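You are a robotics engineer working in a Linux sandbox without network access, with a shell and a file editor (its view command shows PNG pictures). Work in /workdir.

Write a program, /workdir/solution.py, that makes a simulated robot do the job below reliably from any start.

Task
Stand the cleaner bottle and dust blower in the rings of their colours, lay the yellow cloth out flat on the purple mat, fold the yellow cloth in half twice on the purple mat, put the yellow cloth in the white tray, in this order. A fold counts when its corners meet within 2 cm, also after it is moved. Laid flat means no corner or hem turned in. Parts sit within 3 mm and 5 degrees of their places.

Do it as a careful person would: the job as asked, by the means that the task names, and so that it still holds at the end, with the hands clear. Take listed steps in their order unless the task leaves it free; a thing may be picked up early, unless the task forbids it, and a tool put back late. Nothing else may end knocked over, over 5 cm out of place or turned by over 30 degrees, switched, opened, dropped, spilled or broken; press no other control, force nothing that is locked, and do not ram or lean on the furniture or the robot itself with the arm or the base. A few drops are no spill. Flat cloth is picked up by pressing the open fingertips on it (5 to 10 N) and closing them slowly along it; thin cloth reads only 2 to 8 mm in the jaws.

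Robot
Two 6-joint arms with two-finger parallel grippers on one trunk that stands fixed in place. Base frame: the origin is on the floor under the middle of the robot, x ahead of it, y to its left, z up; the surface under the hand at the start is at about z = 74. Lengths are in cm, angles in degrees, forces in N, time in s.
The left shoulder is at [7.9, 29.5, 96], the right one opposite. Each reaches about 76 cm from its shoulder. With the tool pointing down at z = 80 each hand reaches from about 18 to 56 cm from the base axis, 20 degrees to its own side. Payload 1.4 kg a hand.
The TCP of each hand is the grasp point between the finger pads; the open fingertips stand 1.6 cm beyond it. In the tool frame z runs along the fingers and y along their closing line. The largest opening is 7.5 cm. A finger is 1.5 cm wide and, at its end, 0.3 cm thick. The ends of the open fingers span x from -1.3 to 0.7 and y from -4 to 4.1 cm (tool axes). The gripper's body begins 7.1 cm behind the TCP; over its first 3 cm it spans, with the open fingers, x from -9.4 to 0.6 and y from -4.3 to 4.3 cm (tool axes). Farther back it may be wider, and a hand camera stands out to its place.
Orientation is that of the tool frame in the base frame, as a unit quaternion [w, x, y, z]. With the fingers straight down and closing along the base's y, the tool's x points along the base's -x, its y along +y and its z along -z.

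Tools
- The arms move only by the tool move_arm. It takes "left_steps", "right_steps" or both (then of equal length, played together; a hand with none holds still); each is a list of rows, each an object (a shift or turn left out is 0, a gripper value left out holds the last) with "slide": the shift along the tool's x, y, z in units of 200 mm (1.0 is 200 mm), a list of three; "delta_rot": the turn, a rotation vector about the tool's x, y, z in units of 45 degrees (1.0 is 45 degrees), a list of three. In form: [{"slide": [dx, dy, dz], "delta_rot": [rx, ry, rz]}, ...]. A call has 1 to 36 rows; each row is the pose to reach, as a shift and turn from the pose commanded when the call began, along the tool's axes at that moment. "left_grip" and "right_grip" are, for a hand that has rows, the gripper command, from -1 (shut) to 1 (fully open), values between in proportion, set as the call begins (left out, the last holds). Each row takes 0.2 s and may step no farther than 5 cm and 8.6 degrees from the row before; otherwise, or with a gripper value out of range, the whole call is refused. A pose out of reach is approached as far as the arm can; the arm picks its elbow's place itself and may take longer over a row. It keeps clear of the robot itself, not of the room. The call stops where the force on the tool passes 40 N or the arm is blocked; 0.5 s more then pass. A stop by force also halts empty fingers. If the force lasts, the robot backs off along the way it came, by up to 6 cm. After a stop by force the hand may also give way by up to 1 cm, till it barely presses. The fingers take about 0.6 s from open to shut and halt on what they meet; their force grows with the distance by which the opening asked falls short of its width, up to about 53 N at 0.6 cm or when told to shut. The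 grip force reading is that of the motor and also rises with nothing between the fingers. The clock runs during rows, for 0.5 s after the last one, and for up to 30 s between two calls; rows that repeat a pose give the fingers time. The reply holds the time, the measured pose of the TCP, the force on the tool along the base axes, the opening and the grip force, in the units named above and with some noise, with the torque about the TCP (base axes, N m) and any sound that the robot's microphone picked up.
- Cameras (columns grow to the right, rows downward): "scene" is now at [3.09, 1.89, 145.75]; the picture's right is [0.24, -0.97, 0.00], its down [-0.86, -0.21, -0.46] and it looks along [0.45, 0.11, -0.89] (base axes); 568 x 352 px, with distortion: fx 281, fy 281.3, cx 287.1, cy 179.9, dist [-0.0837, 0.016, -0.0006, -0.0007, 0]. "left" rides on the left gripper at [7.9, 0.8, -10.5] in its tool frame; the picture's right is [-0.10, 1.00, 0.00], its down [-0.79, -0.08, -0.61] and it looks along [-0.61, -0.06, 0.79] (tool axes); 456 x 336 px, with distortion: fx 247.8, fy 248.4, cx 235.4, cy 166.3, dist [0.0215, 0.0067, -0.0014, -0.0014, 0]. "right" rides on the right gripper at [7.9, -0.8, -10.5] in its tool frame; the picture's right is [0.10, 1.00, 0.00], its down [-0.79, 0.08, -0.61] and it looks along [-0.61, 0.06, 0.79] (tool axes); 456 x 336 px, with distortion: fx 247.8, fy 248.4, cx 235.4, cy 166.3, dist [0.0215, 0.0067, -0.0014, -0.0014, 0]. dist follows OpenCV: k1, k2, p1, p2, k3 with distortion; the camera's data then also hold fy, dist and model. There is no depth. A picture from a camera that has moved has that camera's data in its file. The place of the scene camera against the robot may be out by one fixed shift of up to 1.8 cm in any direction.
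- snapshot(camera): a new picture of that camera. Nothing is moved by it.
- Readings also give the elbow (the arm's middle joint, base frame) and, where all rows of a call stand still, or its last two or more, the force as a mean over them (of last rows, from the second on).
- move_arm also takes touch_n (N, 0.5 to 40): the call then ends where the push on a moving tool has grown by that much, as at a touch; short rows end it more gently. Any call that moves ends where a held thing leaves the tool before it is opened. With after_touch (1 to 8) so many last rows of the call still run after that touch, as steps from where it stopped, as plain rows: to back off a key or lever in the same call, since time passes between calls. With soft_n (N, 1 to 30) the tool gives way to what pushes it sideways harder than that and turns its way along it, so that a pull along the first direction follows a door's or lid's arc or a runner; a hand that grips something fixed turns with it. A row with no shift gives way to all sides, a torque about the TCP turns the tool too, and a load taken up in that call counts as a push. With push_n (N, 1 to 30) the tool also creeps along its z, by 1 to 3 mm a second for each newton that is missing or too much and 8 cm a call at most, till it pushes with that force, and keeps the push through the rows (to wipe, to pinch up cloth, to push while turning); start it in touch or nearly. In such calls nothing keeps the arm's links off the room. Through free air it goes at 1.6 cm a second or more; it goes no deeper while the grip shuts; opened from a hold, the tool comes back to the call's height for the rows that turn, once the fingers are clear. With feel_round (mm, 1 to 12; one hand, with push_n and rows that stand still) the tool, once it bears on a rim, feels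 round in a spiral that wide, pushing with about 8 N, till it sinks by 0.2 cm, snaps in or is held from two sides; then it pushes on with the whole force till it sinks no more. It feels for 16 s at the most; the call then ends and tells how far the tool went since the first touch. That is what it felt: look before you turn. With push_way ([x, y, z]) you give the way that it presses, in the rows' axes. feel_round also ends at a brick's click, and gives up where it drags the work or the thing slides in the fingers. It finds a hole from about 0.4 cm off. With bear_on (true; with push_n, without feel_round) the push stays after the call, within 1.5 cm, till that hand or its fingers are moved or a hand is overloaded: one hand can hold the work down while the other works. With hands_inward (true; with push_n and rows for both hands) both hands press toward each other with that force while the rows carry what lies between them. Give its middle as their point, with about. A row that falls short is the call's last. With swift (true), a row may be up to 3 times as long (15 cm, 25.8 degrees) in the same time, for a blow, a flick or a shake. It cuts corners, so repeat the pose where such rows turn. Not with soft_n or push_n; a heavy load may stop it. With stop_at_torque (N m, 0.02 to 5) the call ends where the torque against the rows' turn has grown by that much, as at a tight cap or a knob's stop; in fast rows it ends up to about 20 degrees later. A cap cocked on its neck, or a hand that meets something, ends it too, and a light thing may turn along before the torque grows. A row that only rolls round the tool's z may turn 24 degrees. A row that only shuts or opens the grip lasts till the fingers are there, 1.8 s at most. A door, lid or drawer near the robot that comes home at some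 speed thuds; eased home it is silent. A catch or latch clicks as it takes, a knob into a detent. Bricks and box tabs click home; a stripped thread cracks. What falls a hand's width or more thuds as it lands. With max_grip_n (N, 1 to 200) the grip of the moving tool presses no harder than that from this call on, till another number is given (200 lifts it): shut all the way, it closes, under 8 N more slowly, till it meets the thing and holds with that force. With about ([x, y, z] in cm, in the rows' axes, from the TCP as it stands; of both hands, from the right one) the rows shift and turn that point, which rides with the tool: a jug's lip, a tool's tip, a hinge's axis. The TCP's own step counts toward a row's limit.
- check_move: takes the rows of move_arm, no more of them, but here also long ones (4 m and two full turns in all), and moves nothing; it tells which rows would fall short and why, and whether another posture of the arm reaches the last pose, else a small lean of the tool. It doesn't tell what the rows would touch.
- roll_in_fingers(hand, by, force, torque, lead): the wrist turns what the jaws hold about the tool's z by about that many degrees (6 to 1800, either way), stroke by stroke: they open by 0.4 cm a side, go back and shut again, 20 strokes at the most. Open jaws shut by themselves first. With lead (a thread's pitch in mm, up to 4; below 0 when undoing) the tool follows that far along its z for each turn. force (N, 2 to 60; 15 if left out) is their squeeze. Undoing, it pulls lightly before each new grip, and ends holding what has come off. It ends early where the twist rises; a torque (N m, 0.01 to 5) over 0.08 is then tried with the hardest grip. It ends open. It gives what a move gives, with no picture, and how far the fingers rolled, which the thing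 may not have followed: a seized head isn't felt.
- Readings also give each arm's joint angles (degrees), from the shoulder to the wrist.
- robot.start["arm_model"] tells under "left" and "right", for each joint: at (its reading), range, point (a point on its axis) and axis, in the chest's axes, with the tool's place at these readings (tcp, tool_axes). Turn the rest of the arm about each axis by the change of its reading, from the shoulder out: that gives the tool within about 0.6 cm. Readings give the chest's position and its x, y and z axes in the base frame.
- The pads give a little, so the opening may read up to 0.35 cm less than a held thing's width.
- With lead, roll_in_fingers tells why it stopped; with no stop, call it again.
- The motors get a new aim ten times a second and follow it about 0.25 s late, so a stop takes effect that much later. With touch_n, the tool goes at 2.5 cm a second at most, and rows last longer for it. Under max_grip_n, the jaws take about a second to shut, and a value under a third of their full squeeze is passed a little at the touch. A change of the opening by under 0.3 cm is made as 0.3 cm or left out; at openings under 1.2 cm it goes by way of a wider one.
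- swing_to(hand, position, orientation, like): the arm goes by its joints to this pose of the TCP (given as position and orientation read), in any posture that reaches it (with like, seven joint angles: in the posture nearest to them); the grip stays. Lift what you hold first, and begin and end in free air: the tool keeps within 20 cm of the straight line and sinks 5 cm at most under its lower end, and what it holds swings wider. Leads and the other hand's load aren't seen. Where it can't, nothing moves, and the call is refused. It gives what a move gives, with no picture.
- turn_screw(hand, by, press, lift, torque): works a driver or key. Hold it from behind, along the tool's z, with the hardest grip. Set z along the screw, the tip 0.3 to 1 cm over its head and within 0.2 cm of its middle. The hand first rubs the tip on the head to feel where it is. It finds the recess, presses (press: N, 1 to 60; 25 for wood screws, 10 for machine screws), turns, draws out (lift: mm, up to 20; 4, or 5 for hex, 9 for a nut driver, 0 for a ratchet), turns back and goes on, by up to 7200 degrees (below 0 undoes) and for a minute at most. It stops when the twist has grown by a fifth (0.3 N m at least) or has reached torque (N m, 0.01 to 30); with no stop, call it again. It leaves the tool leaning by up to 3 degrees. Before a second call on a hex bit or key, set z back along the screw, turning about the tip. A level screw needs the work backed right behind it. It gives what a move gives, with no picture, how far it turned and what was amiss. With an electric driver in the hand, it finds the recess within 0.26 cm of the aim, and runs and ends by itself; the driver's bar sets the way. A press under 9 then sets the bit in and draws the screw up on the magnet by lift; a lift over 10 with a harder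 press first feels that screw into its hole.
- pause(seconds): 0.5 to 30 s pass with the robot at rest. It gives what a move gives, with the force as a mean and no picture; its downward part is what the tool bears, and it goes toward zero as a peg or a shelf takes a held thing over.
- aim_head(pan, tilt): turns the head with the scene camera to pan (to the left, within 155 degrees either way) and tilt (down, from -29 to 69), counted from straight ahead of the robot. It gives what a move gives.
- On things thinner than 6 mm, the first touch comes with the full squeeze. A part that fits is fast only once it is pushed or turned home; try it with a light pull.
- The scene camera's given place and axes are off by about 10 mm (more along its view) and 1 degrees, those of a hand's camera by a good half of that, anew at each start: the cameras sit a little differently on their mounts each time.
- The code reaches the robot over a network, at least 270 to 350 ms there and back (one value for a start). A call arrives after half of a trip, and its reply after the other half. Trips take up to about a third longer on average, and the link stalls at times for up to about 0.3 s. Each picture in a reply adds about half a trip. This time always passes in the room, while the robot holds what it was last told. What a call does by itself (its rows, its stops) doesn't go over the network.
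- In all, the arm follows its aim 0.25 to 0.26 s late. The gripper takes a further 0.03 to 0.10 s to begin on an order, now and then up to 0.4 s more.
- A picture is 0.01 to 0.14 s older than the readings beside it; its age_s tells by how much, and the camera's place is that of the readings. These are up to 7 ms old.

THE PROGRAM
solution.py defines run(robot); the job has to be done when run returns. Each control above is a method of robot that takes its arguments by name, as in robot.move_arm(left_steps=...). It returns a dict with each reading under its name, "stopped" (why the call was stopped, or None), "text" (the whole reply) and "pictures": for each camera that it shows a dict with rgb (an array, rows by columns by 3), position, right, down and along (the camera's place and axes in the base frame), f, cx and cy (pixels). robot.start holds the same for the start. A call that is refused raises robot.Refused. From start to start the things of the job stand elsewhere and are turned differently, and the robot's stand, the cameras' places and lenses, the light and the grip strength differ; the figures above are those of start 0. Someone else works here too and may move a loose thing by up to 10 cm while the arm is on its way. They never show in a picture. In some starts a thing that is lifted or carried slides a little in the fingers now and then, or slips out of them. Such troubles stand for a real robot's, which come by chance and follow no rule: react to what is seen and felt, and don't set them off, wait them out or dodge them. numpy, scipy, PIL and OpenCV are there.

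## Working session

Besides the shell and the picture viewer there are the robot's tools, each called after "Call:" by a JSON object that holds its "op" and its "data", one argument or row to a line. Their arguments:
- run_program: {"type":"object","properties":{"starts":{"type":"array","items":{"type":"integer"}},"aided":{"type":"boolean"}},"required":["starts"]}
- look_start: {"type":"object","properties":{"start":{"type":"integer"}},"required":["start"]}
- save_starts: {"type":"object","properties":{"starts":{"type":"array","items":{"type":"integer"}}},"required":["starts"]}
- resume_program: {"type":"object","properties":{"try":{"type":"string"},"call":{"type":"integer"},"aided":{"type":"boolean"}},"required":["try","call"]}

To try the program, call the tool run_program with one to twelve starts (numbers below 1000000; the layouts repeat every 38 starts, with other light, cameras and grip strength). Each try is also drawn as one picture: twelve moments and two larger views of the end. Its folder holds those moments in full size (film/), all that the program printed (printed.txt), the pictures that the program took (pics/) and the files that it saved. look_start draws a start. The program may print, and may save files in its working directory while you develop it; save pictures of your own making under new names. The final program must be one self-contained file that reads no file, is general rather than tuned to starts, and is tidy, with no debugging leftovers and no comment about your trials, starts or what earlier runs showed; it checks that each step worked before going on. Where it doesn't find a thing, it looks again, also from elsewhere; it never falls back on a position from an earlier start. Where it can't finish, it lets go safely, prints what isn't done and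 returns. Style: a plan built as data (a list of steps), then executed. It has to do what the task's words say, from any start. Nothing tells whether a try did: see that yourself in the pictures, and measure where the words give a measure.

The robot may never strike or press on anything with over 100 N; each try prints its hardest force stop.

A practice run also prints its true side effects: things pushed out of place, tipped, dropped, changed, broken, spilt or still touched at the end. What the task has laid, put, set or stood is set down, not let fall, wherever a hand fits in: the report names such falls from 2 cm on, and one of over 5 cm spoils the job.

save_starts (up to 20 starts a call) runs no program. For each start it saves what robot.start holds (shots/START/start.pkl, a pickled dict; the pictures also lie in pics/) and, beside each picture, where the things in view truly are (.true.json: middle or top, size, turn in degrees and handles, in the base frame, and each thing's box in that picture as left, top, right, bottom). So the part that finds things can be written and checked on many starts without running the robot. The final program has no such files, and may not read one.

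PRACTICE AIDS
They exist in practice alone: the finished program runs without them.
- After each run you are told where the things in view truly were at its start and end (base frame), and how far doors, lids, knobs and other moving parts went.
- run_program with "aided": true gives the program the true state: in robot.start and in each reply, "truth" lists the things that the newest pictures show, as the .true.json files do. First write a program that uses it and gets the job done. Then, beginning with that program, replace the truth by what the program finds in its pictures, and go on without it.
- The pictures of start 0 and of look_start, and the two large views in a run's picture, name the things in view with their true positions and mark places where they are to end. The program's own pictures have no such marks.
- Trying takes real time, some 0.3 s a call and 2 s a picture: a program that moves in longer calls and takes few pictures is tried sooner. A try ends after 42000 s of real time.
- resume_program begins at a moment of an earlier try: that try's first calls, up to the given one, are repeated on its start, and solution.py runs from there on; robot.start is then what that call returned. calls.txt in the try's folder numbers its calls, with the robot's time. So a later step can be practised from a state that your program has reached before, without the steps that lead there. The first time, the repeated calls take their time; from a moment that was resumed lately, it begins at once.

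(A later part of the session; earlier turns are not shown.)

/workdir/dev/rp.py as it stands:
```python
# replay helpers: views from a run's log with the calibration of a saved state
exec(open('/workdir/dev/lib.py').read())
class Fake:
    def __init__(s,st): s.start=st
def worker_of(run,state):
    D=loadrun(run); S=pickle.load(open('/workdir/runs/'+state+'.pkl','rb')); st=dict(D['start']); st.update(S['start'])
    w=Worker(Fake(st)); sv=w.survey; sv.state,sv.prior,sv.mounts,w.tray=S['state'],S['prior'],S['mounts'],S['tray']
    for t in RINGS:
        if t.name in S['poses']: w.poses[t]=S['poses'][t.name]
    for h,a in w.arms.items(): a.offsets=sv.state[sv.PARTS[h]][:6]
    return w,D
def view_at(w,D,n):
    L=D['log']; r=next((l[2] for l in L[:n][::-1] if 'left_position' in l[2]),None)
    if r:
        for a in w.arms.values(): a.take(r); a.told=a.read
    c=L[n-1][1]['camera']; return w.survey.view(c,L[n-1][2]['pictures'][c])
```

```bash
cd /workdir; cat dev/hooks.py dev/x.py dev/y.py dev/e30.py | cut -c1-260; cat dev/tv.py | head -40; ls runs | tail -20
```

```text
import pickle, time, sys, os
TAGS = []; TAG = [None]; WORK = []
LOG = []
OUT = open('dbg.txt', 'w')
np.set_printoptions(suppress=True, linewidth=220, precision=2)
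def dbg(*a): print('[%d]' % len(LOG), *a, file=OUT, flush=True)
_call = Rig.call
def _logged(self, name, **kw):
    t0 = time.time()
    r = _call(self, name, **kw)
    LOG.append((name, {k: (v if not k.endswith('_steps') else len(v)) for k, v in kw.items()}, {k: v for k, v in r.items() if k != 'text'}, time.time() - t0))
    if name == 'snapshot':
        f = sys._getframe(1); names = []
        while f and len(names) < 1:
            if f.f_code.co_name not in ('look', 'sheet', 'overview', 'g', 'call', '<lambda>'): names.append(f.f_code.co_name)
            f = f.f_back
        TAGS.append((TAG[0] or names[0], len(LOG))); TAG[0] = None
        c = next((t for t in r.get('truth', []) if 'cloth' in t['name']), None)
        if c and kw['camera'] == 'scene' and WORK and WORK[0].tray and WORK[1:]: dbg('  <%s>' % TAGS[-1][0], cloth_text(c))
    for k, v in r.items():
        if 'out of reach' in k: dbg('   REACH', k[:10], v[:120])
    if r.get('stopped') and not (kw.get('touch_n') and 'as much as was asked' in r['stopped']): dbg('   STOPPED', r['stopped'][:150])
    return r
Rig.call = _logged
def truth(robot, key, top=False):
    for r in [l[2] for l in LOG[::-1]] + [robot.start]:
        for t in r.get('truth', []):
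            if key in t['name'] and ('top' in t) == top: return t
def dump(robot, extra=None):
    os.makedirs('img', exist_ok=True)
    for n, l in enumerate(LOG):
        for c, pic in l[2].get('pictures', {}).items():
            name = 'img/%d%s.png' % (n + 1, c); cv2.imwrite(name, np.asarray(pic['rgb'])[..., ::-1]); pic['rgb'] = name
    pickle.dump(dict(start=robot.start, log=LOG, extra=extra), open('log.pkl', 'wb'))
def short(v):
    if isinstance(v, Shape): return v.name
    if isinstance(v, View): return '<%s>' % getattr(v, 'name', '')
    if isinstance(v, np.ndarray):
        if v.shape == (3, 3): return 'R(z=%s)' % v[:, 2].round(2)
        return str(v.round(2)) if v.size < 13 else '<%s>' % (v.shape,)
    if isinstance(v, (tuple, list)): return '(' + ', '.join(short(x) for x in v[:6]) + ')'
    if isinstance(v, dict): return '{' + ', '.join(f'{short(k)}: {short(x)}' for k, x in v.items()) + '}'
    if isinstance(v, (float, np.floating)): return '%.2f' % v
    return str(v)[:40]
def trace(cls, *names, args=False):
    for name in names:
        def make(f, name):
            def g(self, *a, **k):
                t0 = time.process_time(); r = f(self, *a, **k)
                dbg(name, short(a) if args else '', '->', short(r), '(%.1fs)' % (time.process_time() - t0) if time.process_time() - t0 > 1 else ''); return r
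            return g
        setattr(cls, name, make(getattr(cls, name), name))
def save_state(w, name):
    sv = w.survey
    pickle.dump(dict(state=sv.state, prior=sv.prior, mounts=sv.mounts, tray=w.tray, poses={t.name: p for t, p in w.poses.items()}, told={h: a.told for h, a in w.arms.items()},
                     start={k: v for k, v in w.rig.robot.start.items() if k in ('arm_model', 'chest position')}, call=len(LOG)), open(name + '.pkl', 'wb'))
    dbg('saved', name)
def load_state(robot, path):
    S = pickle.load(open('/workdir/runs/' + path + '.pkl', 'rb'))
    robot.start.update(S['start'])
    w = Worker(robot); sv = w.survey; sv.state, sv.prior, sv.mounts, w.tray = S['state'], S['prior'], S['mounts'], S['tray']
    for t in RINGS:
        if t.name in S['poses']: w.poses[t] = S['poses'][t.name]
    for h, a in w.arms.items(): a.offsets = sv.state[sv.PARTS[h]][:6]; a.told = S['told'][h]
    return w
def now(): return next((l[2]['t'] for l in LOG[::-1] if 't' in l[2]), 0)
def own(C):
    w = WORK[0]; tm = truth(w.rig.robot, 'mat', True); C = np.array(C, float)
    return at(w.survey.from_mat((C[:, :2] - tm['top'][:2]) @ turn([0, 0, 45 * round(w.survey.mat_yaw / 45)])[:2, :2]), C[:, 2] - 74) if tm else C
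def cloth_text(c):
    C = own(c['own_corners'])
    return 't=%.0f open %.2f top %.1f ' % (now(), c['lies_open'], c['top_z'] - 74) + ' '.join('(%.1f %.1f %.1f)' % tuple(p) for p in C) + ' sides ' + str(length(C - np.roll(C, -1, 0)).round(1))
def peek(tag, cam='scene'):
    TAG[0] = tag; return WORK[0].survey.look(cam)
def after(cls, name, f):
    old = getattr(cls, name)
    def g(self, *a, **k):
        r = old(self, *a, **k); f(self, r, *a, **k); return r
    setattr(cls, name, g)
def before(cls, name, f):
    old = getattr(cls, name)
    def g(self, *a, **k):
        f(self, *a, **k); return old(self, *a, **k)
    setattr(cls, name, g)
def start_number(): return int(os.getcwd().split('start')[-1])
def watch_margin(w, ways, **k):
    for h, way in ways.items():
        rows = in_steps([w.tips(h)], zip(way), 4, 20); m = [w.margin(h, [w.reaching(h, r[0])]) for r in rows]
        if min(m) < 0.3: dbg('   margin', h, '%.1f' % min(m), 'at', rows[int(np.argmin(m))][0][0])
before(Worker, 'sweep', watch_margin)
import traceback
def true_cloth():
    c = next((t for t in LOG[-1][2].get('truth', []) if 'cloth' in t['name']), None)
    return (own(c['own_corners']), c) if c else (None, None)
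def gaps_text(kind, way=None):
    C, c = true_cloth()
    if C is None: return ''
    C = C @ turn([0, 0, bearing(way) if way is not None else WORK[0].survey.mat_yaw + (FIRST_WAY if kind == 1 else SECOND_WAY - 90)])
    D = length(C[:, None] - C[None])
    if kind == 1:
        pairs = min((((0, 1), (2, 3)), ((0, 3), (1, 2))), key=lambda p: max(D[q] for q in p))
        out = []
        for a, b in sorted(pairs, key=lambda q: -C[q[0], 1]):
            if C[a, 2] < C[b, 2]: a, b = b, a
            out.append('%.2f (%.1f %.1f %.1f)' % (D[a, b], *(C[a] - C[b])))
        return 'max %.2f  L %s R %s' % (max(D[q] for q in pairs), *out)
    m = C.mean(0) * [1, 1, 0]
    return 'max %.2f ' % D.max() + ' '.join('(%.1f %.1f %.1f)' % tuple(p - m) for p in C[np.argsort(-C[:, 2])])
def quad_text(s, q):
    t = 'ang %s tipsides %s ' % (q.angles.round(), length(q.tips - np.roll(q.tips, -1, 0)).round(1)) + 'sides %s ragged %.1f blunt %s mid %s yaw %.0f' % (q.sides.round(1), q.ragged, q.blunt.round(1), s.on_bench(q.middle).round(1), bearing(q.ahead) - s.survey.m
    return t
_sb = Setback.__init__
def _setback(self, *a):
    f = sys._getframe(1); names = []
    while f and len(names) < 4: names.append(f.f_code.co_name); f = f.f_back
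    dbg('  !! SETBACK', *a, '<'.join(names)); Exception.__init__(self, *a)
Setback.__init__ = _setback
def _init(s, r, robot):
    if not WORK: WORK.append(s)
after(Worker, '__init__', _init)
def _stood(s, r, thing):
    dbg('== stood', thing.name, 't=%.0f' % now())
    if thing is BLOWER: WORK.append(1); save_state(s.worker, 'stood')
after(Stander, 'stand', _stood)
def announce(cls, *names):
    for n in names: before(cls, n, lambda s, *a, n=n, **k: dbg('-- %s' % n, short([x for x in a if isinstance(x, (float, int, str))]), 't=%.0f' % now()))
announce(Spreader, 'trail', 'fetch', 'lay', 'lay_roughly', 'open_out')
announce(Draper, 'put_down')
announce(Folder, 'fold_once', 'fold_twice', 'draw_into_tray')
after(Draper, 'pinch', lambda s, r, points, axes, *a, **k: dbg('   pinched', ' '.join('%s %s yaw %.0f lean %.0f gap %.2f' % (h, s.on_bench(p).round(1), wrap(bearing(axes[h][:2, 1]) - 90), math.degrees(math.acos(min(1, -axes[h][2, 2]))), s.arms[h].gap) for h, p
def _flat(s, r, sheet):
    q = Quad(sheet, s.survey.mat_yaw); dbg('   flat?', r, 'share %.2f' % sheet.share, quad_text(s, q))
    if r: dbg('== FLAT t=%.0f' % now(), cloth_text(true_cloth()[1]) if true_cloth()[1] else ''); save_state(s.worker, 'flat')
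after(Spreader, 'is_flat', _flat)
after(Spreader, 'hems_of', lambda s, r, sheet: dbg('   hems', ' '.join('%.1f:%s-%s' % (f, s.on_bench(sheet.points[a]).round(), s.on_bench(sheet.points[b]).round()) for f, w, (a, b) in r[:3])))
_lying = Folder.lying
def lying(s, way, depth, width, leeway, what):
    caller = sys._getframe(1).f_code.co_name
    TAG[0] = what.replace(' ', '_'); sb = s.survey_bench
    def spy():
        sheet = sb(); dbg('   lying', what, quad_text(s, Quad(sheet, s.survey.mat_yaw + way)))
        if caller in ('fold_once', 'match_hems') and what == 'folded': dbg('== FOLD1' if leeway < 3 else '== rough1', gaps_text(1))
        if (caller, what) == ('fold_twice', 'folded twice'): dbg('== FOLD2' if leeway < 3 else '== rough2', gaps_text(2))
        return sheet
    s.survey_bench = spy
    try: return _lying(s, way, depth, width, leeway, what)
    finally: del s.survey_bench
Folder.lying = lying
after(Folder, 'in_compartment', lambda s, r: dbg('== TRAY', r, gaps_text(2), 't=%.0f' % now()))
PEEKS = [True]
def ends_text(s, hand, along):
    C = true_cloth()[0]
    if C is None: return ''
    D = length(C[:, :2] - s.fingertips(hand)[:2]); side = (C[:, :2] - s.fingertips(hand)[:2]) @ along
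    return '%s gap %.2f +%s -%s' % (hand, s.arms[hand].gap, D[side > 0].round(1), D[side < 0].round(1))
def _fold(s, ahead, end, way, tilt):
    if PEEKS: peek('pinched'); dbg('   held', *[ends_text(s, h, ahead) for h in HANDS])
before(Folder, 'fold', _fold)
def resumed(robot, state):
    w = load_state(robot, state); WORK.append(1); open('state.txt', 'w').write(state)
    for a in w.arms.values(): a.told = a.read; a.adrift = True
    w.rig.move({h: a.goal for h, a in w.arms.items()})
    return w
def run_number(): return int(os.getcwd().split('/')[-1].split('_')[0])
whole = run
def guarded(f):
    def run(robot):
        try: f(robot)
        except (Trouble, Setback) as e: dbg('TROUBLE', e); peek('trouble')
        except Exception: dbg('CRASH', traceback.format_exc())
        finally: dbg('== END t=%.0f' % now()); dump(robot, TAGS)
    return run


after(Folder, 'hem_misses', lambda s, r, *a: dbg('   misses L %.2f R %.2f' % (r['left'], r['right'])))
after(Folder, 'pinch_layers', lambda s, r, h, *a: dbg('   layers', h, 'gap', s.arms[h].gap))
after(Folder, 'scoop', lambda s, r, q: dbg('   scooped gap', s.arms['left'].gap, 'tips in %.1f' % ((q.corners[1:3].mean(0) - s.fingertips('left')[:2]) @ q.ahead), 'h %.1f' % s.height('left')))
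before(Draper, 'slide', lambda s, shifts, *a, **k: dbg('   slide', *['%s %s by %s' % (h, s.on_bench(s.fingertips(h)).round(), v.round(1)) for h, v in shifts.items()]))
for _n in ('stretch', 'smooth'):
    after(Spreader, _n, lambda s, r, q, place, n=_n: dbg('-- %s' % n, place, 'done' if r else 'NOT REACHED', 't=%.0f' % now()))
def true_thing(thing): return next((t for t in LOG[-1][2].get('truth', []) + LOG[-2][2].get('truth', []) if thing.name in t['name']), None)
def _sight(s, r, hand, thing, hold, spot=None):
    t = true_thing(thing); tm = truth(s.rig.robot, 'mat', True); txt = 'sh %s miss %.2f P %s' % (np.round(s.last[0], 2), s.last[1], s.pitches)
    if r:
        foot, frame = s.held_pose(hand, r[0]); A = turn([0, 0, bearing(s.worker.arms[hand].pose[1][:, 1]) - 90])
        txt += ' hold %s tilt %s' % (r[0][0].round(1), np.degrees((frame[:, 2] @ A)[:2]).round())
        if spot is not None: txt += ' off %s' % ((foot - r[1]) @ A)
        if spot is not None and t and tm: txt += ' ERR %s' % ((foot + frame[:, 2] * thing.height / 2 - r[1] - (np.array(t['centre']) - tm['top'] - [-1.6, 43.3 if thing is BOTTLE else 33.3, .4])) @ A)
    dbg('   sight', txt, 'true tilt', t and t['tilt'])
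after(Stander, 'sight', _sight)
after(Stander, 'stands', lambda s, r, v, t: dbg('   stands', v.name, r, np.round(s.last, 2)))
after(Stander, 'locate', lambda s, r, t, *a: dbg('-- locate', t.name, (s.poses[t][0] + s.poses[t][1][:, 2] * t.height / 2).round(1), s.poses[t][1][:, 2], 'true', {k: v for k, v in (truth(s.rig.robot, t.name) or {}).items() if k in ('centre', 'tilt')}, 't=%.0f'
after(Stander, 'pick', lambda s, r, h, t, g: dbg('-- pick', h, short(r)))
after(Stander, 'set_down', lambda s, r, h, t, hold, spot, ring: dbg('-- set_down ring', ring, r[0]))
after(Stander, 'lower', lambda s, r, *a: dbg('   lower %.2f' % r))
def corners_now(d, tag='c'):
    peek(tag); return true_cloth()[0]
def true_quad(d):
    C = corners_now(d)[:, :2]; m = C.mean(0)
    return C[[np.argmax((C - m) @ heading(a)) for a in (-135, -45, 45, 135)]]
def mid_fold(d, P, way=-1, inset=1.5, lean=8, lift=20.5, end=None, drag=4, opening=4.5, force=10):
    "P: near right, far right, far left, near left"
    mids = {'right': P[:2].mean(0), 'left': P[2:].mean(0)}; left = unit(mids['left'] - mids['right'])
    points = {h: mids[h] - s * inset * left for h, s in SIGN.items()}
    axes = {h: facing(bearing(-s * left), lean) for h, s in SIGN.items()}
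    d.rig.move({h: d.worker.route(h, d.touching(points[h], axes[h], 5)) for h in HANDS}, opening=opening, hold=1, max_grip_n=200)
    d.rig.move({h: d.touching(points[h], axes[h], 0.8) for h in HANDS}, step=1.2, exact=True); d.settle(HANDS, force)
    d.bear_down(HANDS, force, hold=7, opening=0); d.held.update(HANDS); Q = true_quad(d)
    dbg('pinch', *['%s gap %.2f far-near %.2f' % (h, d.arms[h].gap, length(Q[b] - d.arms[h].pose[0][:2]) - length(Q[a] - d.arms[h].pose[0][:2])) for h, a, b in (('left', 3, 2), ('right', 0, 1))])
    span = d.apart(); x0, y0 = d.on_bench((d.place_of("left") + d.place_of("right")) / 2)
    def st(*S): return {h: [d.above(d.spot(x, y + s * (span + e) / 2), z, facing(d.survey.mat_yaw - 90 * s, lean)) for x, y, z, e in S] for h, s in SIGN.items()}
    end = end or (33 if way < 0 else 50); top = end - way * (17.7 + drag)
    d.carry(st((x0, y0, 10, 0), ((x0 + top) / 2, 0, lift, 0.2), (top - 2 * way, 0, lift, 0.2)), step=2, hold=2)
    dbg('hanging', corners_now(d, 'hang').round(1).tolist())
    d.carry(st((top, 0, 17, 0.2), (top + way * 13, 0, 5, 0.2), (end - way, 0, 2, 0.2), (end, 0, 1.5, 0)), step=1.6, hold=1)
    corners_now(d, 'laid'); dbg('laid', gaps_text(1))
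    d.rig.grip(HANDS, 3); d.rise(HANDS); d.worker.park(); corners_now(d, 'fold1'); dbg('== FOLD1', gaps_text(1))
def probe(d, h, p, axes, opening, force, tag, lift=5, back=True, **kw):
    w = d.worker
    w.travel(h, d.touching(p, axes, 5), opening=opening, hold=1, max_grip_n=200)
    d.rig.move({h: d.touching(p, axes, 1.0)}, step=1.2, exact=True); d.settle([h], force); h0 = d.height(h)
    d.bear_down([h], force, hold=8, opening=0, **kw); g0 = d.arms[h].gap
    w.sweep({h: [d.above(d.place_of(h), lift, axes)]}, step=1.5)
    peek(tag); dbg('>>', tag, 'opening', opening, 'force', force, 'h %.2f' % h0, 'gap', g0, d.arms[h].gap)
    if back:
        d.lower([h], 0.2); d.bear_down([h], 5, hold=5, opening=opening); d.rise([h], 6)
def pre_ridge(d, h, p, yaw, opening, lean=10):
    axes = facing(yaw, lean); w = d.worker
    w.travel(h, d.touching(p, axes, 5), opening=opening, hold=1, max_grip_n=200)
    d.rig.move({h: d.touching(p, axes, 0.9)}, step=1.2, exact=True); d.settle([h], 6)
    d.bear_down([h], 6, hold=8, opening=0); dbg('ridge gap', d.arms[h].gap)
    w.sweep({h: [d.above(d.place_of(h), 1.0, axes)]}, step=1); d.rig.grip([h], 3); d.rise([h], 7)
def hem_pairs(d):
    C = corners_now(d)[:, :2]; k = min(((0, 1, 2, 3), (0, 3, 1, 2)), key=lambda p: length(C[p[0]] - C[p[1]]))
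< truncated lines 237-245 >
...gap', d.arms[h].gap); peek('shut', h)
    e = c + end * left; s = e - (16 + drag) * left
    rolled = lambda a: turn(at(n, 0) * a) @ axes
    w.sweep({h: [d.above(c, 10, axes), d.above((c + s) / 2, top, axes), d.above(s - 2 * left, top, axes)]}, step=2, hold=2); peek('hang'); peek('hang', h); dbg('hang', gaps_text(2))
    w.sweep({h: [d.above(s, 15, rolled(-roll / 3)), d.above(s + 11 * left, 5, rolled(-roll)), d.above(e - left, 2, rolled(-roll)), d.above(e, 1.2, rolled(-roll))]}, step=1.6, hold=1)
    peek('laid'); dbg('laid', gaps_text(2)); peek('laid', h)
    d.rig.grip([h], 3); w.sweep({h: [d.above(e + 4 * left, 4, rolled(-roll)), d.above(e + 6 * left, 10, axes)]}); peek('free', h); w.park(); peek('fold2'); dbg('== FOLD2', gaps_text(2))

def to_tray(d, place, axes, up=8, end=8.4):
    w = d.worker; base = facing(w.tray[1], 0).T; rel = facing(d.survey.mat_yaw, 0).T @ axes
    way = [(w.in_tray((CLOTH_SPOT[0], aside), height), facing(w.tray[1], 0) @ rel) for aside, height in ((-20, up - 2), (-15, up), (-3, up), (3, 5), (end - .8, 2.6), (end, 1.6))]
    ahead = [tips for tips in way if (tips[0][:2] - place)[1] > 3]
    w.sweep({'left': [d.above(place + [0, 1], 2, axes)] + ahead}, step=1.5, hold=1); peek('in'); dbg('in', gaps_text(2), d.arms['left'].gap)
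def tray_across(d, opening=4.5):
    w = d.worker; q = Quad(d.survey_bench(), 0); p = q.corners[2:].mean(0) - 1.5 * q.left; axes = facing(bearing(-q.left), 8)
    probe(d, 'left', p, axes, opening, 8, 'edge', lift=2, back=False); dbg('pinched', gaps_text(2)); peek('edge', 'left')
    to_tray(d, p, axes, end=7)
    d.lower(['left'], 1.0); d.bear_down(['left'], 4, hold=3); d.bear_down(['left'], 4, hold=5, opening=opening + .5); d.rise(['left'], 8); peek('tray', 'left'); w.park(); peek('tray'); dbg('== TRAY', gaps_text(2))
def edge_axes(inward, way, lean, roll):
    return turn(at(left_of(inward), 0) * -roll) @ facing(bearing(way * left_of(inward)), lean)
def pair_choice(d, paths, inward, roll):
    w = d.worker; opts = {}
    for h in HANDS:
        opts[h] = []
        for way in (1, -1):
            for lean in (-25, -12, 0, 10, 20, 30, 40):
                ax = edge_axes(inward[h], way, lean, roll); P = [d.touching(paths[h][0][0], ax, 0)] + [w.reaching(h, d.above(p, z, ax)) for p, z in paths[h][1:]]
                m = min(min(w.arms[h].slack(p) / 4 for p in P), 2)
                if m > 0.5: opts[h].append((m, ax, lean, [w.arms[h].balls(p) for p in P]))
    best = [(min(a[0], b[0], *(room_between(x, y) - ARMS_APART for x, y in zip(a[3], b[3]))) - 0.004 * (abs(a[2] - 8) + abs(b[2] - 8)), a[1], b[1], a[2], b[2]) for a in opts['left'] for b in opts['right']]
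    best = max(best, key=lambda b: b[0]); dbg('choice %.1f' % best[0], best[3:], [round(wrap(bearing(a[:2, 1]) - 90)) for a in best[1:3]])
    return dict(zip(HANDS, best[1:3]))
def edge_fold(d, ends, v, kind, opening=4, out=0.5, roll=7, force=7, lift=20, ahead=6, drag=4, stretch=0.3, tilt=0, shift=0, slack=1.8):
    w = d.worker; u = unit(ends['right'] - ends['left']); inward = {'left': u, 'right': -u}
    v = left_of(u) * np.sign(left_of(u) @ v)
    points = {h: ends[h] + (opening / 2 - out) * inward[h] + shift * v for h in HANDS}; top = ahead - 17 - drag
    axes = pair_choice(d, {h: [(points[h], 0), (points[h] + (top - 2) * v, lift), (points[h] + ahead * v, 0)] for h in HANDS}, inward, roll)
    d.rig.move({h: w.route(h, d.touching(points[h] - 3 * inward[h], axes[h], 7)) for h in HANDS}, opening=opening, max_grip_n=200)
    d.rig.move({h: d.touching(points[h], axes[h], 2.5) for h in HANDS}, step=1.5, hold=1)
    d.rig.move({h: d.touching(points[h], axes[h], 0.9) for h in HANDS}, step=1.2, exact=True); d.settle(HANDS, force)
    for h in HANDS: peek('down', h); dbg(h, 'off', (d.arms[h].pose[0] + TIP * d.arms[h].pose[1][:, 2])[:2] - points[h], 'h %.2f' % d.height(h))
    if slack: d.bear_down(HANDS, force, {h: slack * inward[h] for h in HANDS}, hold=2)
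    d.bear_down(HANDS, force, hold=7, opening=0); d.held.update(HANDS)
    dbg('gaps', [d.arms[h].gap for h in HANDS])
    for h in HANDS: peek('shut', h)
    here = {h: d.place_of(h) for h in HANDS}; hinge = at(left_of(v), 0)
    def st(*S): return {h: [d.above(here[h] + k * v - e / 2 * inward[h], z, turn(hinge * t) @ axes[h]) for k, z, e, t in S] for h in HANDS}
    d.carry(st((0, 3, 0, 0), (0, 10, stretch, 0)), step=1.5); peek('half')
    d.carry(st((top / 2, lift, stretch, 0), (top - 2, lift, stretch, 0)), step=2, hold=2)
    dbg('hanging', corners_now(d, 'hang').round(1).tolist(), [d.arms[h].gap for h in HANDS])
    for h in HANDS: peek('hang', h)
    d.carry(st((top, 16.5, stretch, 0), (top + 13, 5, stretch, tilt), (ahead - 1, 2.2, stretch, tilt), (ahead, 1.6, 0, tilt)), step=1.6, hold=1)
    corners_now(d, 'laid'); dbg('laid', gaps_text(kind))
    for h in HANDS: peek('laid', h)
    d.rig.grip(HANDS, 3); d.held.clear(); w.sweep(st((ahead, 3.5, 1, tilt), (ahead, 9, 5, 0)))
    for h in HANDS: peek('free', h)
    w.park(); corners_now(d, 'fold%d' % kind); dbg('== FOLD%d' % kind, gaps_text(kind))

def tent_fold(d, S, N, lift=9, opening=4, tip=1.5, roll=35, top=19.5, drag=4, end=7, lean=5, toward=3, pull=0):
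    w, h = d.worker, 'left'; n = unit(N - S); left = left_of(n); axes = facing(bearing(n), lean); side = facing(bearing(-left), 8)
    probe(d, h, S + (opening / 2 - .5) * n, side, opening, 7, 'spine', lift=1.5, back=False); dbg('pinched', gaps_text(1))
    p = d.place_of(h) + toward * n
    w.sweep({h: [d.above(p, lift, side)]}, step=1.5); peek('tent'); peek('tent', h); dbg('tent', gaps_text(1))
    d.rig.grip([h], 3); w.sweep({h: [d.above(p, lift + 4, side)]})
    c = (S + N) / 2 - pull * n
    w.sweep({h: [d.above(c, lift + 3, axes)]}, opening=5); peek('ridge', h); peek('ridge')
    w.sweep({h: [d.above(c, tip, axes)]}, step=1.5, exact=True); peek('around', h)
    d.rig.grip([h], 0); dbg('ridge gap', d.arms[h].gap); peek('shut', h)
    lay_packet(d, c, n, axes, roll, top, drag, end)
def lay_packet(d, c, n, axes, roll=35, top=19.5, drag=4, end=7):
    w, h = d.worker, 'left'; left = left_of(n)
    e = c + end * left; s = e - (16 + drag) * left
    rolled = lambda a: turn(at(n, 0) * a) @ axes
    w.sweep({h: [d.above(c, 10, axes), d.above((c + s) / 2, top, axes), d.above(s - 2 * left, top, axes)]}, step=2, hold=2); peek('hang'); dbg('hang', gaps_text(2))
    w.sweep({h: [d.above(s, 15, rolled(-roll / 3)), d.above(s + 11 * left, 5, rolled(-roll)), d.above(e - left, 2, rolled(-roll)), d.above(e, 1.2, rolled(-roll))]}, step=1.6, hold=1)
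    peek('laid'); dbg('laid', gaps_text(2))
    d.rig.grip([h], 3); w.sweep({h: [d.above(e + 4 * left, 4, rolled(-roll)), d.above(e + 6 * left, 10, axes)]}); peek('free', h); w.park(); peek('fold2'); dbg('== FOLD2', gaps_text(2))
def nudge(d, points, shifts, kind, force=4, opening=3, yaw=None, lean=8, tag='nudge'):
    w = d.worker; axes = {h: facing(d.survey.mat_yaw if yaw is None else yaw * SIGN[h], lean) for h in points}
    for h in points: axes[h] = w.reaching(h, d.above(points[h] + shifts[h], 0, axes[h]))[1]
    d.rig.move({h: w.route(h, d.touching(points[h], axes[h], 4)) for h in points}, opening=opening, hold=1)
    d.rig.move({h: d.touching(points[h], axes[h], 1.2) for h in points}, step=1.2, exact=True); d.settle(list(points), force)
    p0 = {h: d.arms[h].pose[0] for h in points}; C0 = corners_now(d, 'pre')
    d.slide(shifts, force); F = [d.arms[h].force.tolist() for h in points]
    moved = {h: (d.arms[h].pose[0] - p0[h]) for h in points}
    d.rise(list(points), 5); C1 = corners_now(d, 'post'); order = np.lexsort((-C0[:, 2], -np.round(C0[:, 1] - C0[:, 1].mean(), -1)))
    dbg('>>', tag, 'moved', *[v[:2].round(1) for v in moved.values()], 'F', *[f[2] for f in F], 'corners', ' '.join('(%.1f %.1f)' % tuple(v[:2]) for v in (C1 - C0)[order]), gaps_text(kind))
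def corner_list(d):
    C = true_cloth()[0]; return ' '.join('(%.1f %.1f %.1f)' % tuple(p) for p in C)
def ridge2(d, lift=11, inset=1.2, spine_open=4, sink=3, opening=7.5, tip=0.9, share=0.47, eye=True, roll=35, pull=0):
    w = d.worker; q = Quad(d.survey_bench(), 0); dbg('strip', corner_list(d), gaps_text(1))
    spine, axes = q.corners[1:3].mean(0), facing(bearing(q.ahead), 8); inward = unit(q.corners[[0, 3]].mean(0) - spine); P = spine + inset * inward
    if eye: w.travel('right', d.touching(spine + 17.5 * inward - 14 * q.left, facing(60, 20), 6), opening=7.5)
    def look(tag):
        peek(tag); dbg(tag, corner_list(d), 'gap', d.arms['left'].gap)
        if eye: peek(tag, 'right')
    d.hover({'left': P}, {'left': axes}, 4, spine_open); d.pinch({'left': P}, {'left': axes})
    d.carry({'left': [d.above(P + pull * inward, lift, axes)]}, step=1.5); look('up')
    d.carry({'left': [d.above(P + pull * inward, lift - sink, axes)]}, step=1.5); d.rig.grip(['left'], 4.5); d.rise(['left'], 5); look('free')
    if eye: w.park('right')
    c = spine + (17.5 * share + pull / 2) * inward
    d.hover({'left': c}, {'left': axes}, 10, opening=opening); peek('over', 'left')
    w.sweep({'left': [d.above(c, tip, axes)]}, step=1.5, exact=True); peek('around', 'left'); dbg('h %.2f' % d.height('left'))
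    d.rig.grip(['left'], 0); peek('shut', 'left'); peek('shut'); dbg('shut', corner_list(d), 'gap', d.arms['left'].gap)
    lay_packet(d, c, -inward, axes, roll)
def two_fold(d, lift=7.5, feed=10.5, inside=3.0, opening=5.5, tip=0.8, roll=45, olean=38, oroll=20, top=17, end=7, lean_to=1.5, pull=0):
    w = d.worker; q = Quad(d.survey_bench(), 0); dbg('strip', corner_list(d), gaps_text(1))
    spine, mouth = q.corners[1:3].mean(0), q.corners[[0, 3]].mean(0); n = unit(spine - mouth); left = left_of(n); P = spine - 1.2 * n
    rolled = lambda axes, a: turn(at(n, 0) * -a) @ axes
    A = facing(bearing(n), 8); S = rolled(facing(bearing(n) - 8, 4), roll); O = facing(bearing(n) + 8, olean)
    def look(tag, *cams):
        peek(tag); dbg(tag, corner_list(d), 'gaps', d.arms['left'].gap, d.arms['right'].gap, gaps_text(2)[:9])
        for c in cams: peek(tag, c)
    d.hover({'left': P}, {'left': A}, 4); d.pinch({'left': P}, {'left': A})
    d.carry({'left': [d.above(P, 5, A), d.above(P + pull * n, lift, A)]}, step=1.5); look('up')
    sheet = d.sheet(height=0.4); shift = np.mean([sheet.edge_offset(mouth + k * left + 1.5 * n, n, 4) for k in (-7, 7)]) + 1.5; dbg('mouth moved %.1f' % shift)
    Q = mouth + (shift + inside) * n
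    d.hover({'right': Q - 3 * n}, {'right': O}, 4.5, opening); peek('over', 'right')
    w.sweep({'right': [d.above(Q, tip, O)]}, step=1.2, exact=True); peek('around', 'right'); dbg('h %.2f' % d.height('right'), d.fingertips('right')[:2] - Q)
    dbg('around', corner_list(d)); d.carry({'left': [d.above(P + (pull - 0.5) * n, feed, A)]}, step=1); peek('fed', 'right'); dbg('fed', corner_list(d))
    d.rig.grip(['right'], 0); d.held.add('right'); look('shut', 'right')
    span = 14.5 - (inside - 2); c = (P + Q) / 2; e = c + end * left
    def st(*L): return {'left': [d.above(e - k * left + span / 2 * n, z + up, S) for k, z, up, r in L], 'right': [d.above(e - k * left - span / 2 * n, z, rolled(O, r)) for k, z, up, r in L]}
    d.carry({'left': [d.above(P - 0.5 * n, feed + 2, A)], 'right': [d.above(Q, 3, O)]}); look('both', 'right')
    d.carry(st((7, 10, 5, 0), (13.5, top, 2, 0), (21, top, 2, 0)), step=2, hold=2); look('hang', 'right')
    d.carry(st((19, top - 4, 2, 0), (10, 4.5, 1.5, oroll), (2, 2, 0.5, oroll), (0, 1.4, 0, oroll)), step=1.6, hold=1); look('laid', 'right')
    d.rig.grip(HANDS, 3); d.held.clear(); w.sweep(st((-4, 2.5, 1.5, oroll), (-6, 9, 1, 0))); peek('free', 'right'); w.park(); peek('fold2'); dbg('== FOLD2', gaps_text(2))
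SETBACKS = 1; ROUNDS = 9
def _saved(name):
    def f(s, r, *a): save_state(s.worker, '%s%d' % (name, len(LOG)))
    return f
after(Folder, 'fold_once', _saved('strip')); after(Folder, 'fold_twice', _saved('packet'))
after(Spreader, 'lay_roughly', lambda s, r: TAG.__setitem__(0, 'rough'))
after(Spreader, 'trail', lambda s, r: TAG.__setitem__(0, 'trail'))
after(Spreader, 'lay', lambda s, r, *a: TAG.__setitem__(0, 'zed'))
after(Spreader, 'stretch', lambda s, r, *a: TAG.__setitem__(0, 'stretched'))
after(Spreader, 'smooth', lambda s, r, *a: TAG.__setitem__(0, 'smoothed'))
_spread = Spreader.spread
def spread(s):
    try: _spread(s)
    except Trouble: s.is_flat(s.survey_bench()); raise
Spreader.spread = spread
run = guarded(whole)
# usage: tv.py [xscale] [ccols] run[:n,n] ... [tags]: rectified top views (scene) and hand pictures
exec(open('/workdir/dev/rp.py').read())
scale=1;cols=6;MARK=False;W=24;runs=[];filt=[];K=6.5
for a in sys.argv[1:]:
    if a[0]=='x' and a[1] in '.0123': scale=float(a[1:])
    elif a[0]=='c' and a[1:].isdigit(): cols=int(a[1:])
    elif a=='mark': MARK=True
    elif a[0]=='w' and a[1:].isdigit(): W=int(a[1:])
    elif '_start' in a: runs.append(a)
    else: filt.append(a)
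ims=[];labs=[]
for spec in runs:
    run,_,ns=spec.partition(':'); p=f'/workdir/runs/{run}/state.txt'
    w,D=worker_of(run,open(p).read() if os.path.exists(p) else run+'/stood'); L=D['log']
    for tag,n in D['extra']:
        c=L[n-1][1]['camera']
        if ns:
            if str(n) not in ns.split(','): continue
        elif filt and not any((f==tag+':'+c or f==tag or (f.endswith('*') and tag.startswith(f[:-1])) or f==':'+c) for f in filt): continue
        v=view_at(w,D,n); N=int(48*K*scale)
        if c=='scene':
            R=turn([0,0,w.survey.mat_yaw])[:2,:2]; u=np.linspace(W,-W,N); g=np.stack(np.meshgrid(u,u,indexing='ij'),-1)@R.T+R@[46.5,0]+[0,0]
            yl=np.argwhere(v.colour('yellow'))[:,::-1]; P=v.on_plane(yl,w.table)[:,:2]; P=P[(np.abs(w.survey.to_mat(P))<[35,50]).all(1)]
            if len(P)>100: g=g-R@[46.5,0]+np.round((np.percentile(P,1,0)+np.percentile(P,99,0))/2)
            im=cv2.remap(v.rgb,v.project(at(g,w.table+.2)).astype(np.float32),None,cv2.INTER_CUBIC)
            T=L[n-1][2].get('truth',[]); cl=next((t for t in T if 'cloth' in t['name']),None); tm=next((t for l in [D['start']]+[x[2] for x in L] for t in l.get('truth',[]) if 'mat' in t['name'] and 'top' in t),None)
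            if MARK and cl:
                for C in np.array(cl['own_corners']):
                    p=at(C[:2]-tm['top'][:2]+w.survey.mat_middle,C[2]-74+w.table); xy=v.on_plane(v.project(p[None]),w.table+.2)[0,:2]; r,cc=(W-(xy-g.mean((0,1)))@R)/(2*W)*N
                    cv2.circle(im,(int(cc),int(r)),4,(255,0,0) if C[2]>74.25 else (0,0,255),1)
        else: im=cv2.resize(np.ascontiguousarray(v.rgb[::-1,::-1][:,60:396]),(N,N),interpolation=cv2.INTER_AREA)
        im=np.clip(im*(215/max(np.percentile(im[...,0],95),60)),0,255).astype(np.uint8)
        ims.append(im); labs.append(f'{run.replace("_start"," s")} {n} {tag}')
mont(ims,'/workdir/view/a.png',cols,1,labs)
120_start20
120_start22
120_start4
120_start6
120_start7
121_start10
122_start10
123_start10
124_start10
125_start4
126_start10
127_start4
128_start10
129_start4
130_start10
131_start4
132_start10
133_start4
134_start10
135_start4
```

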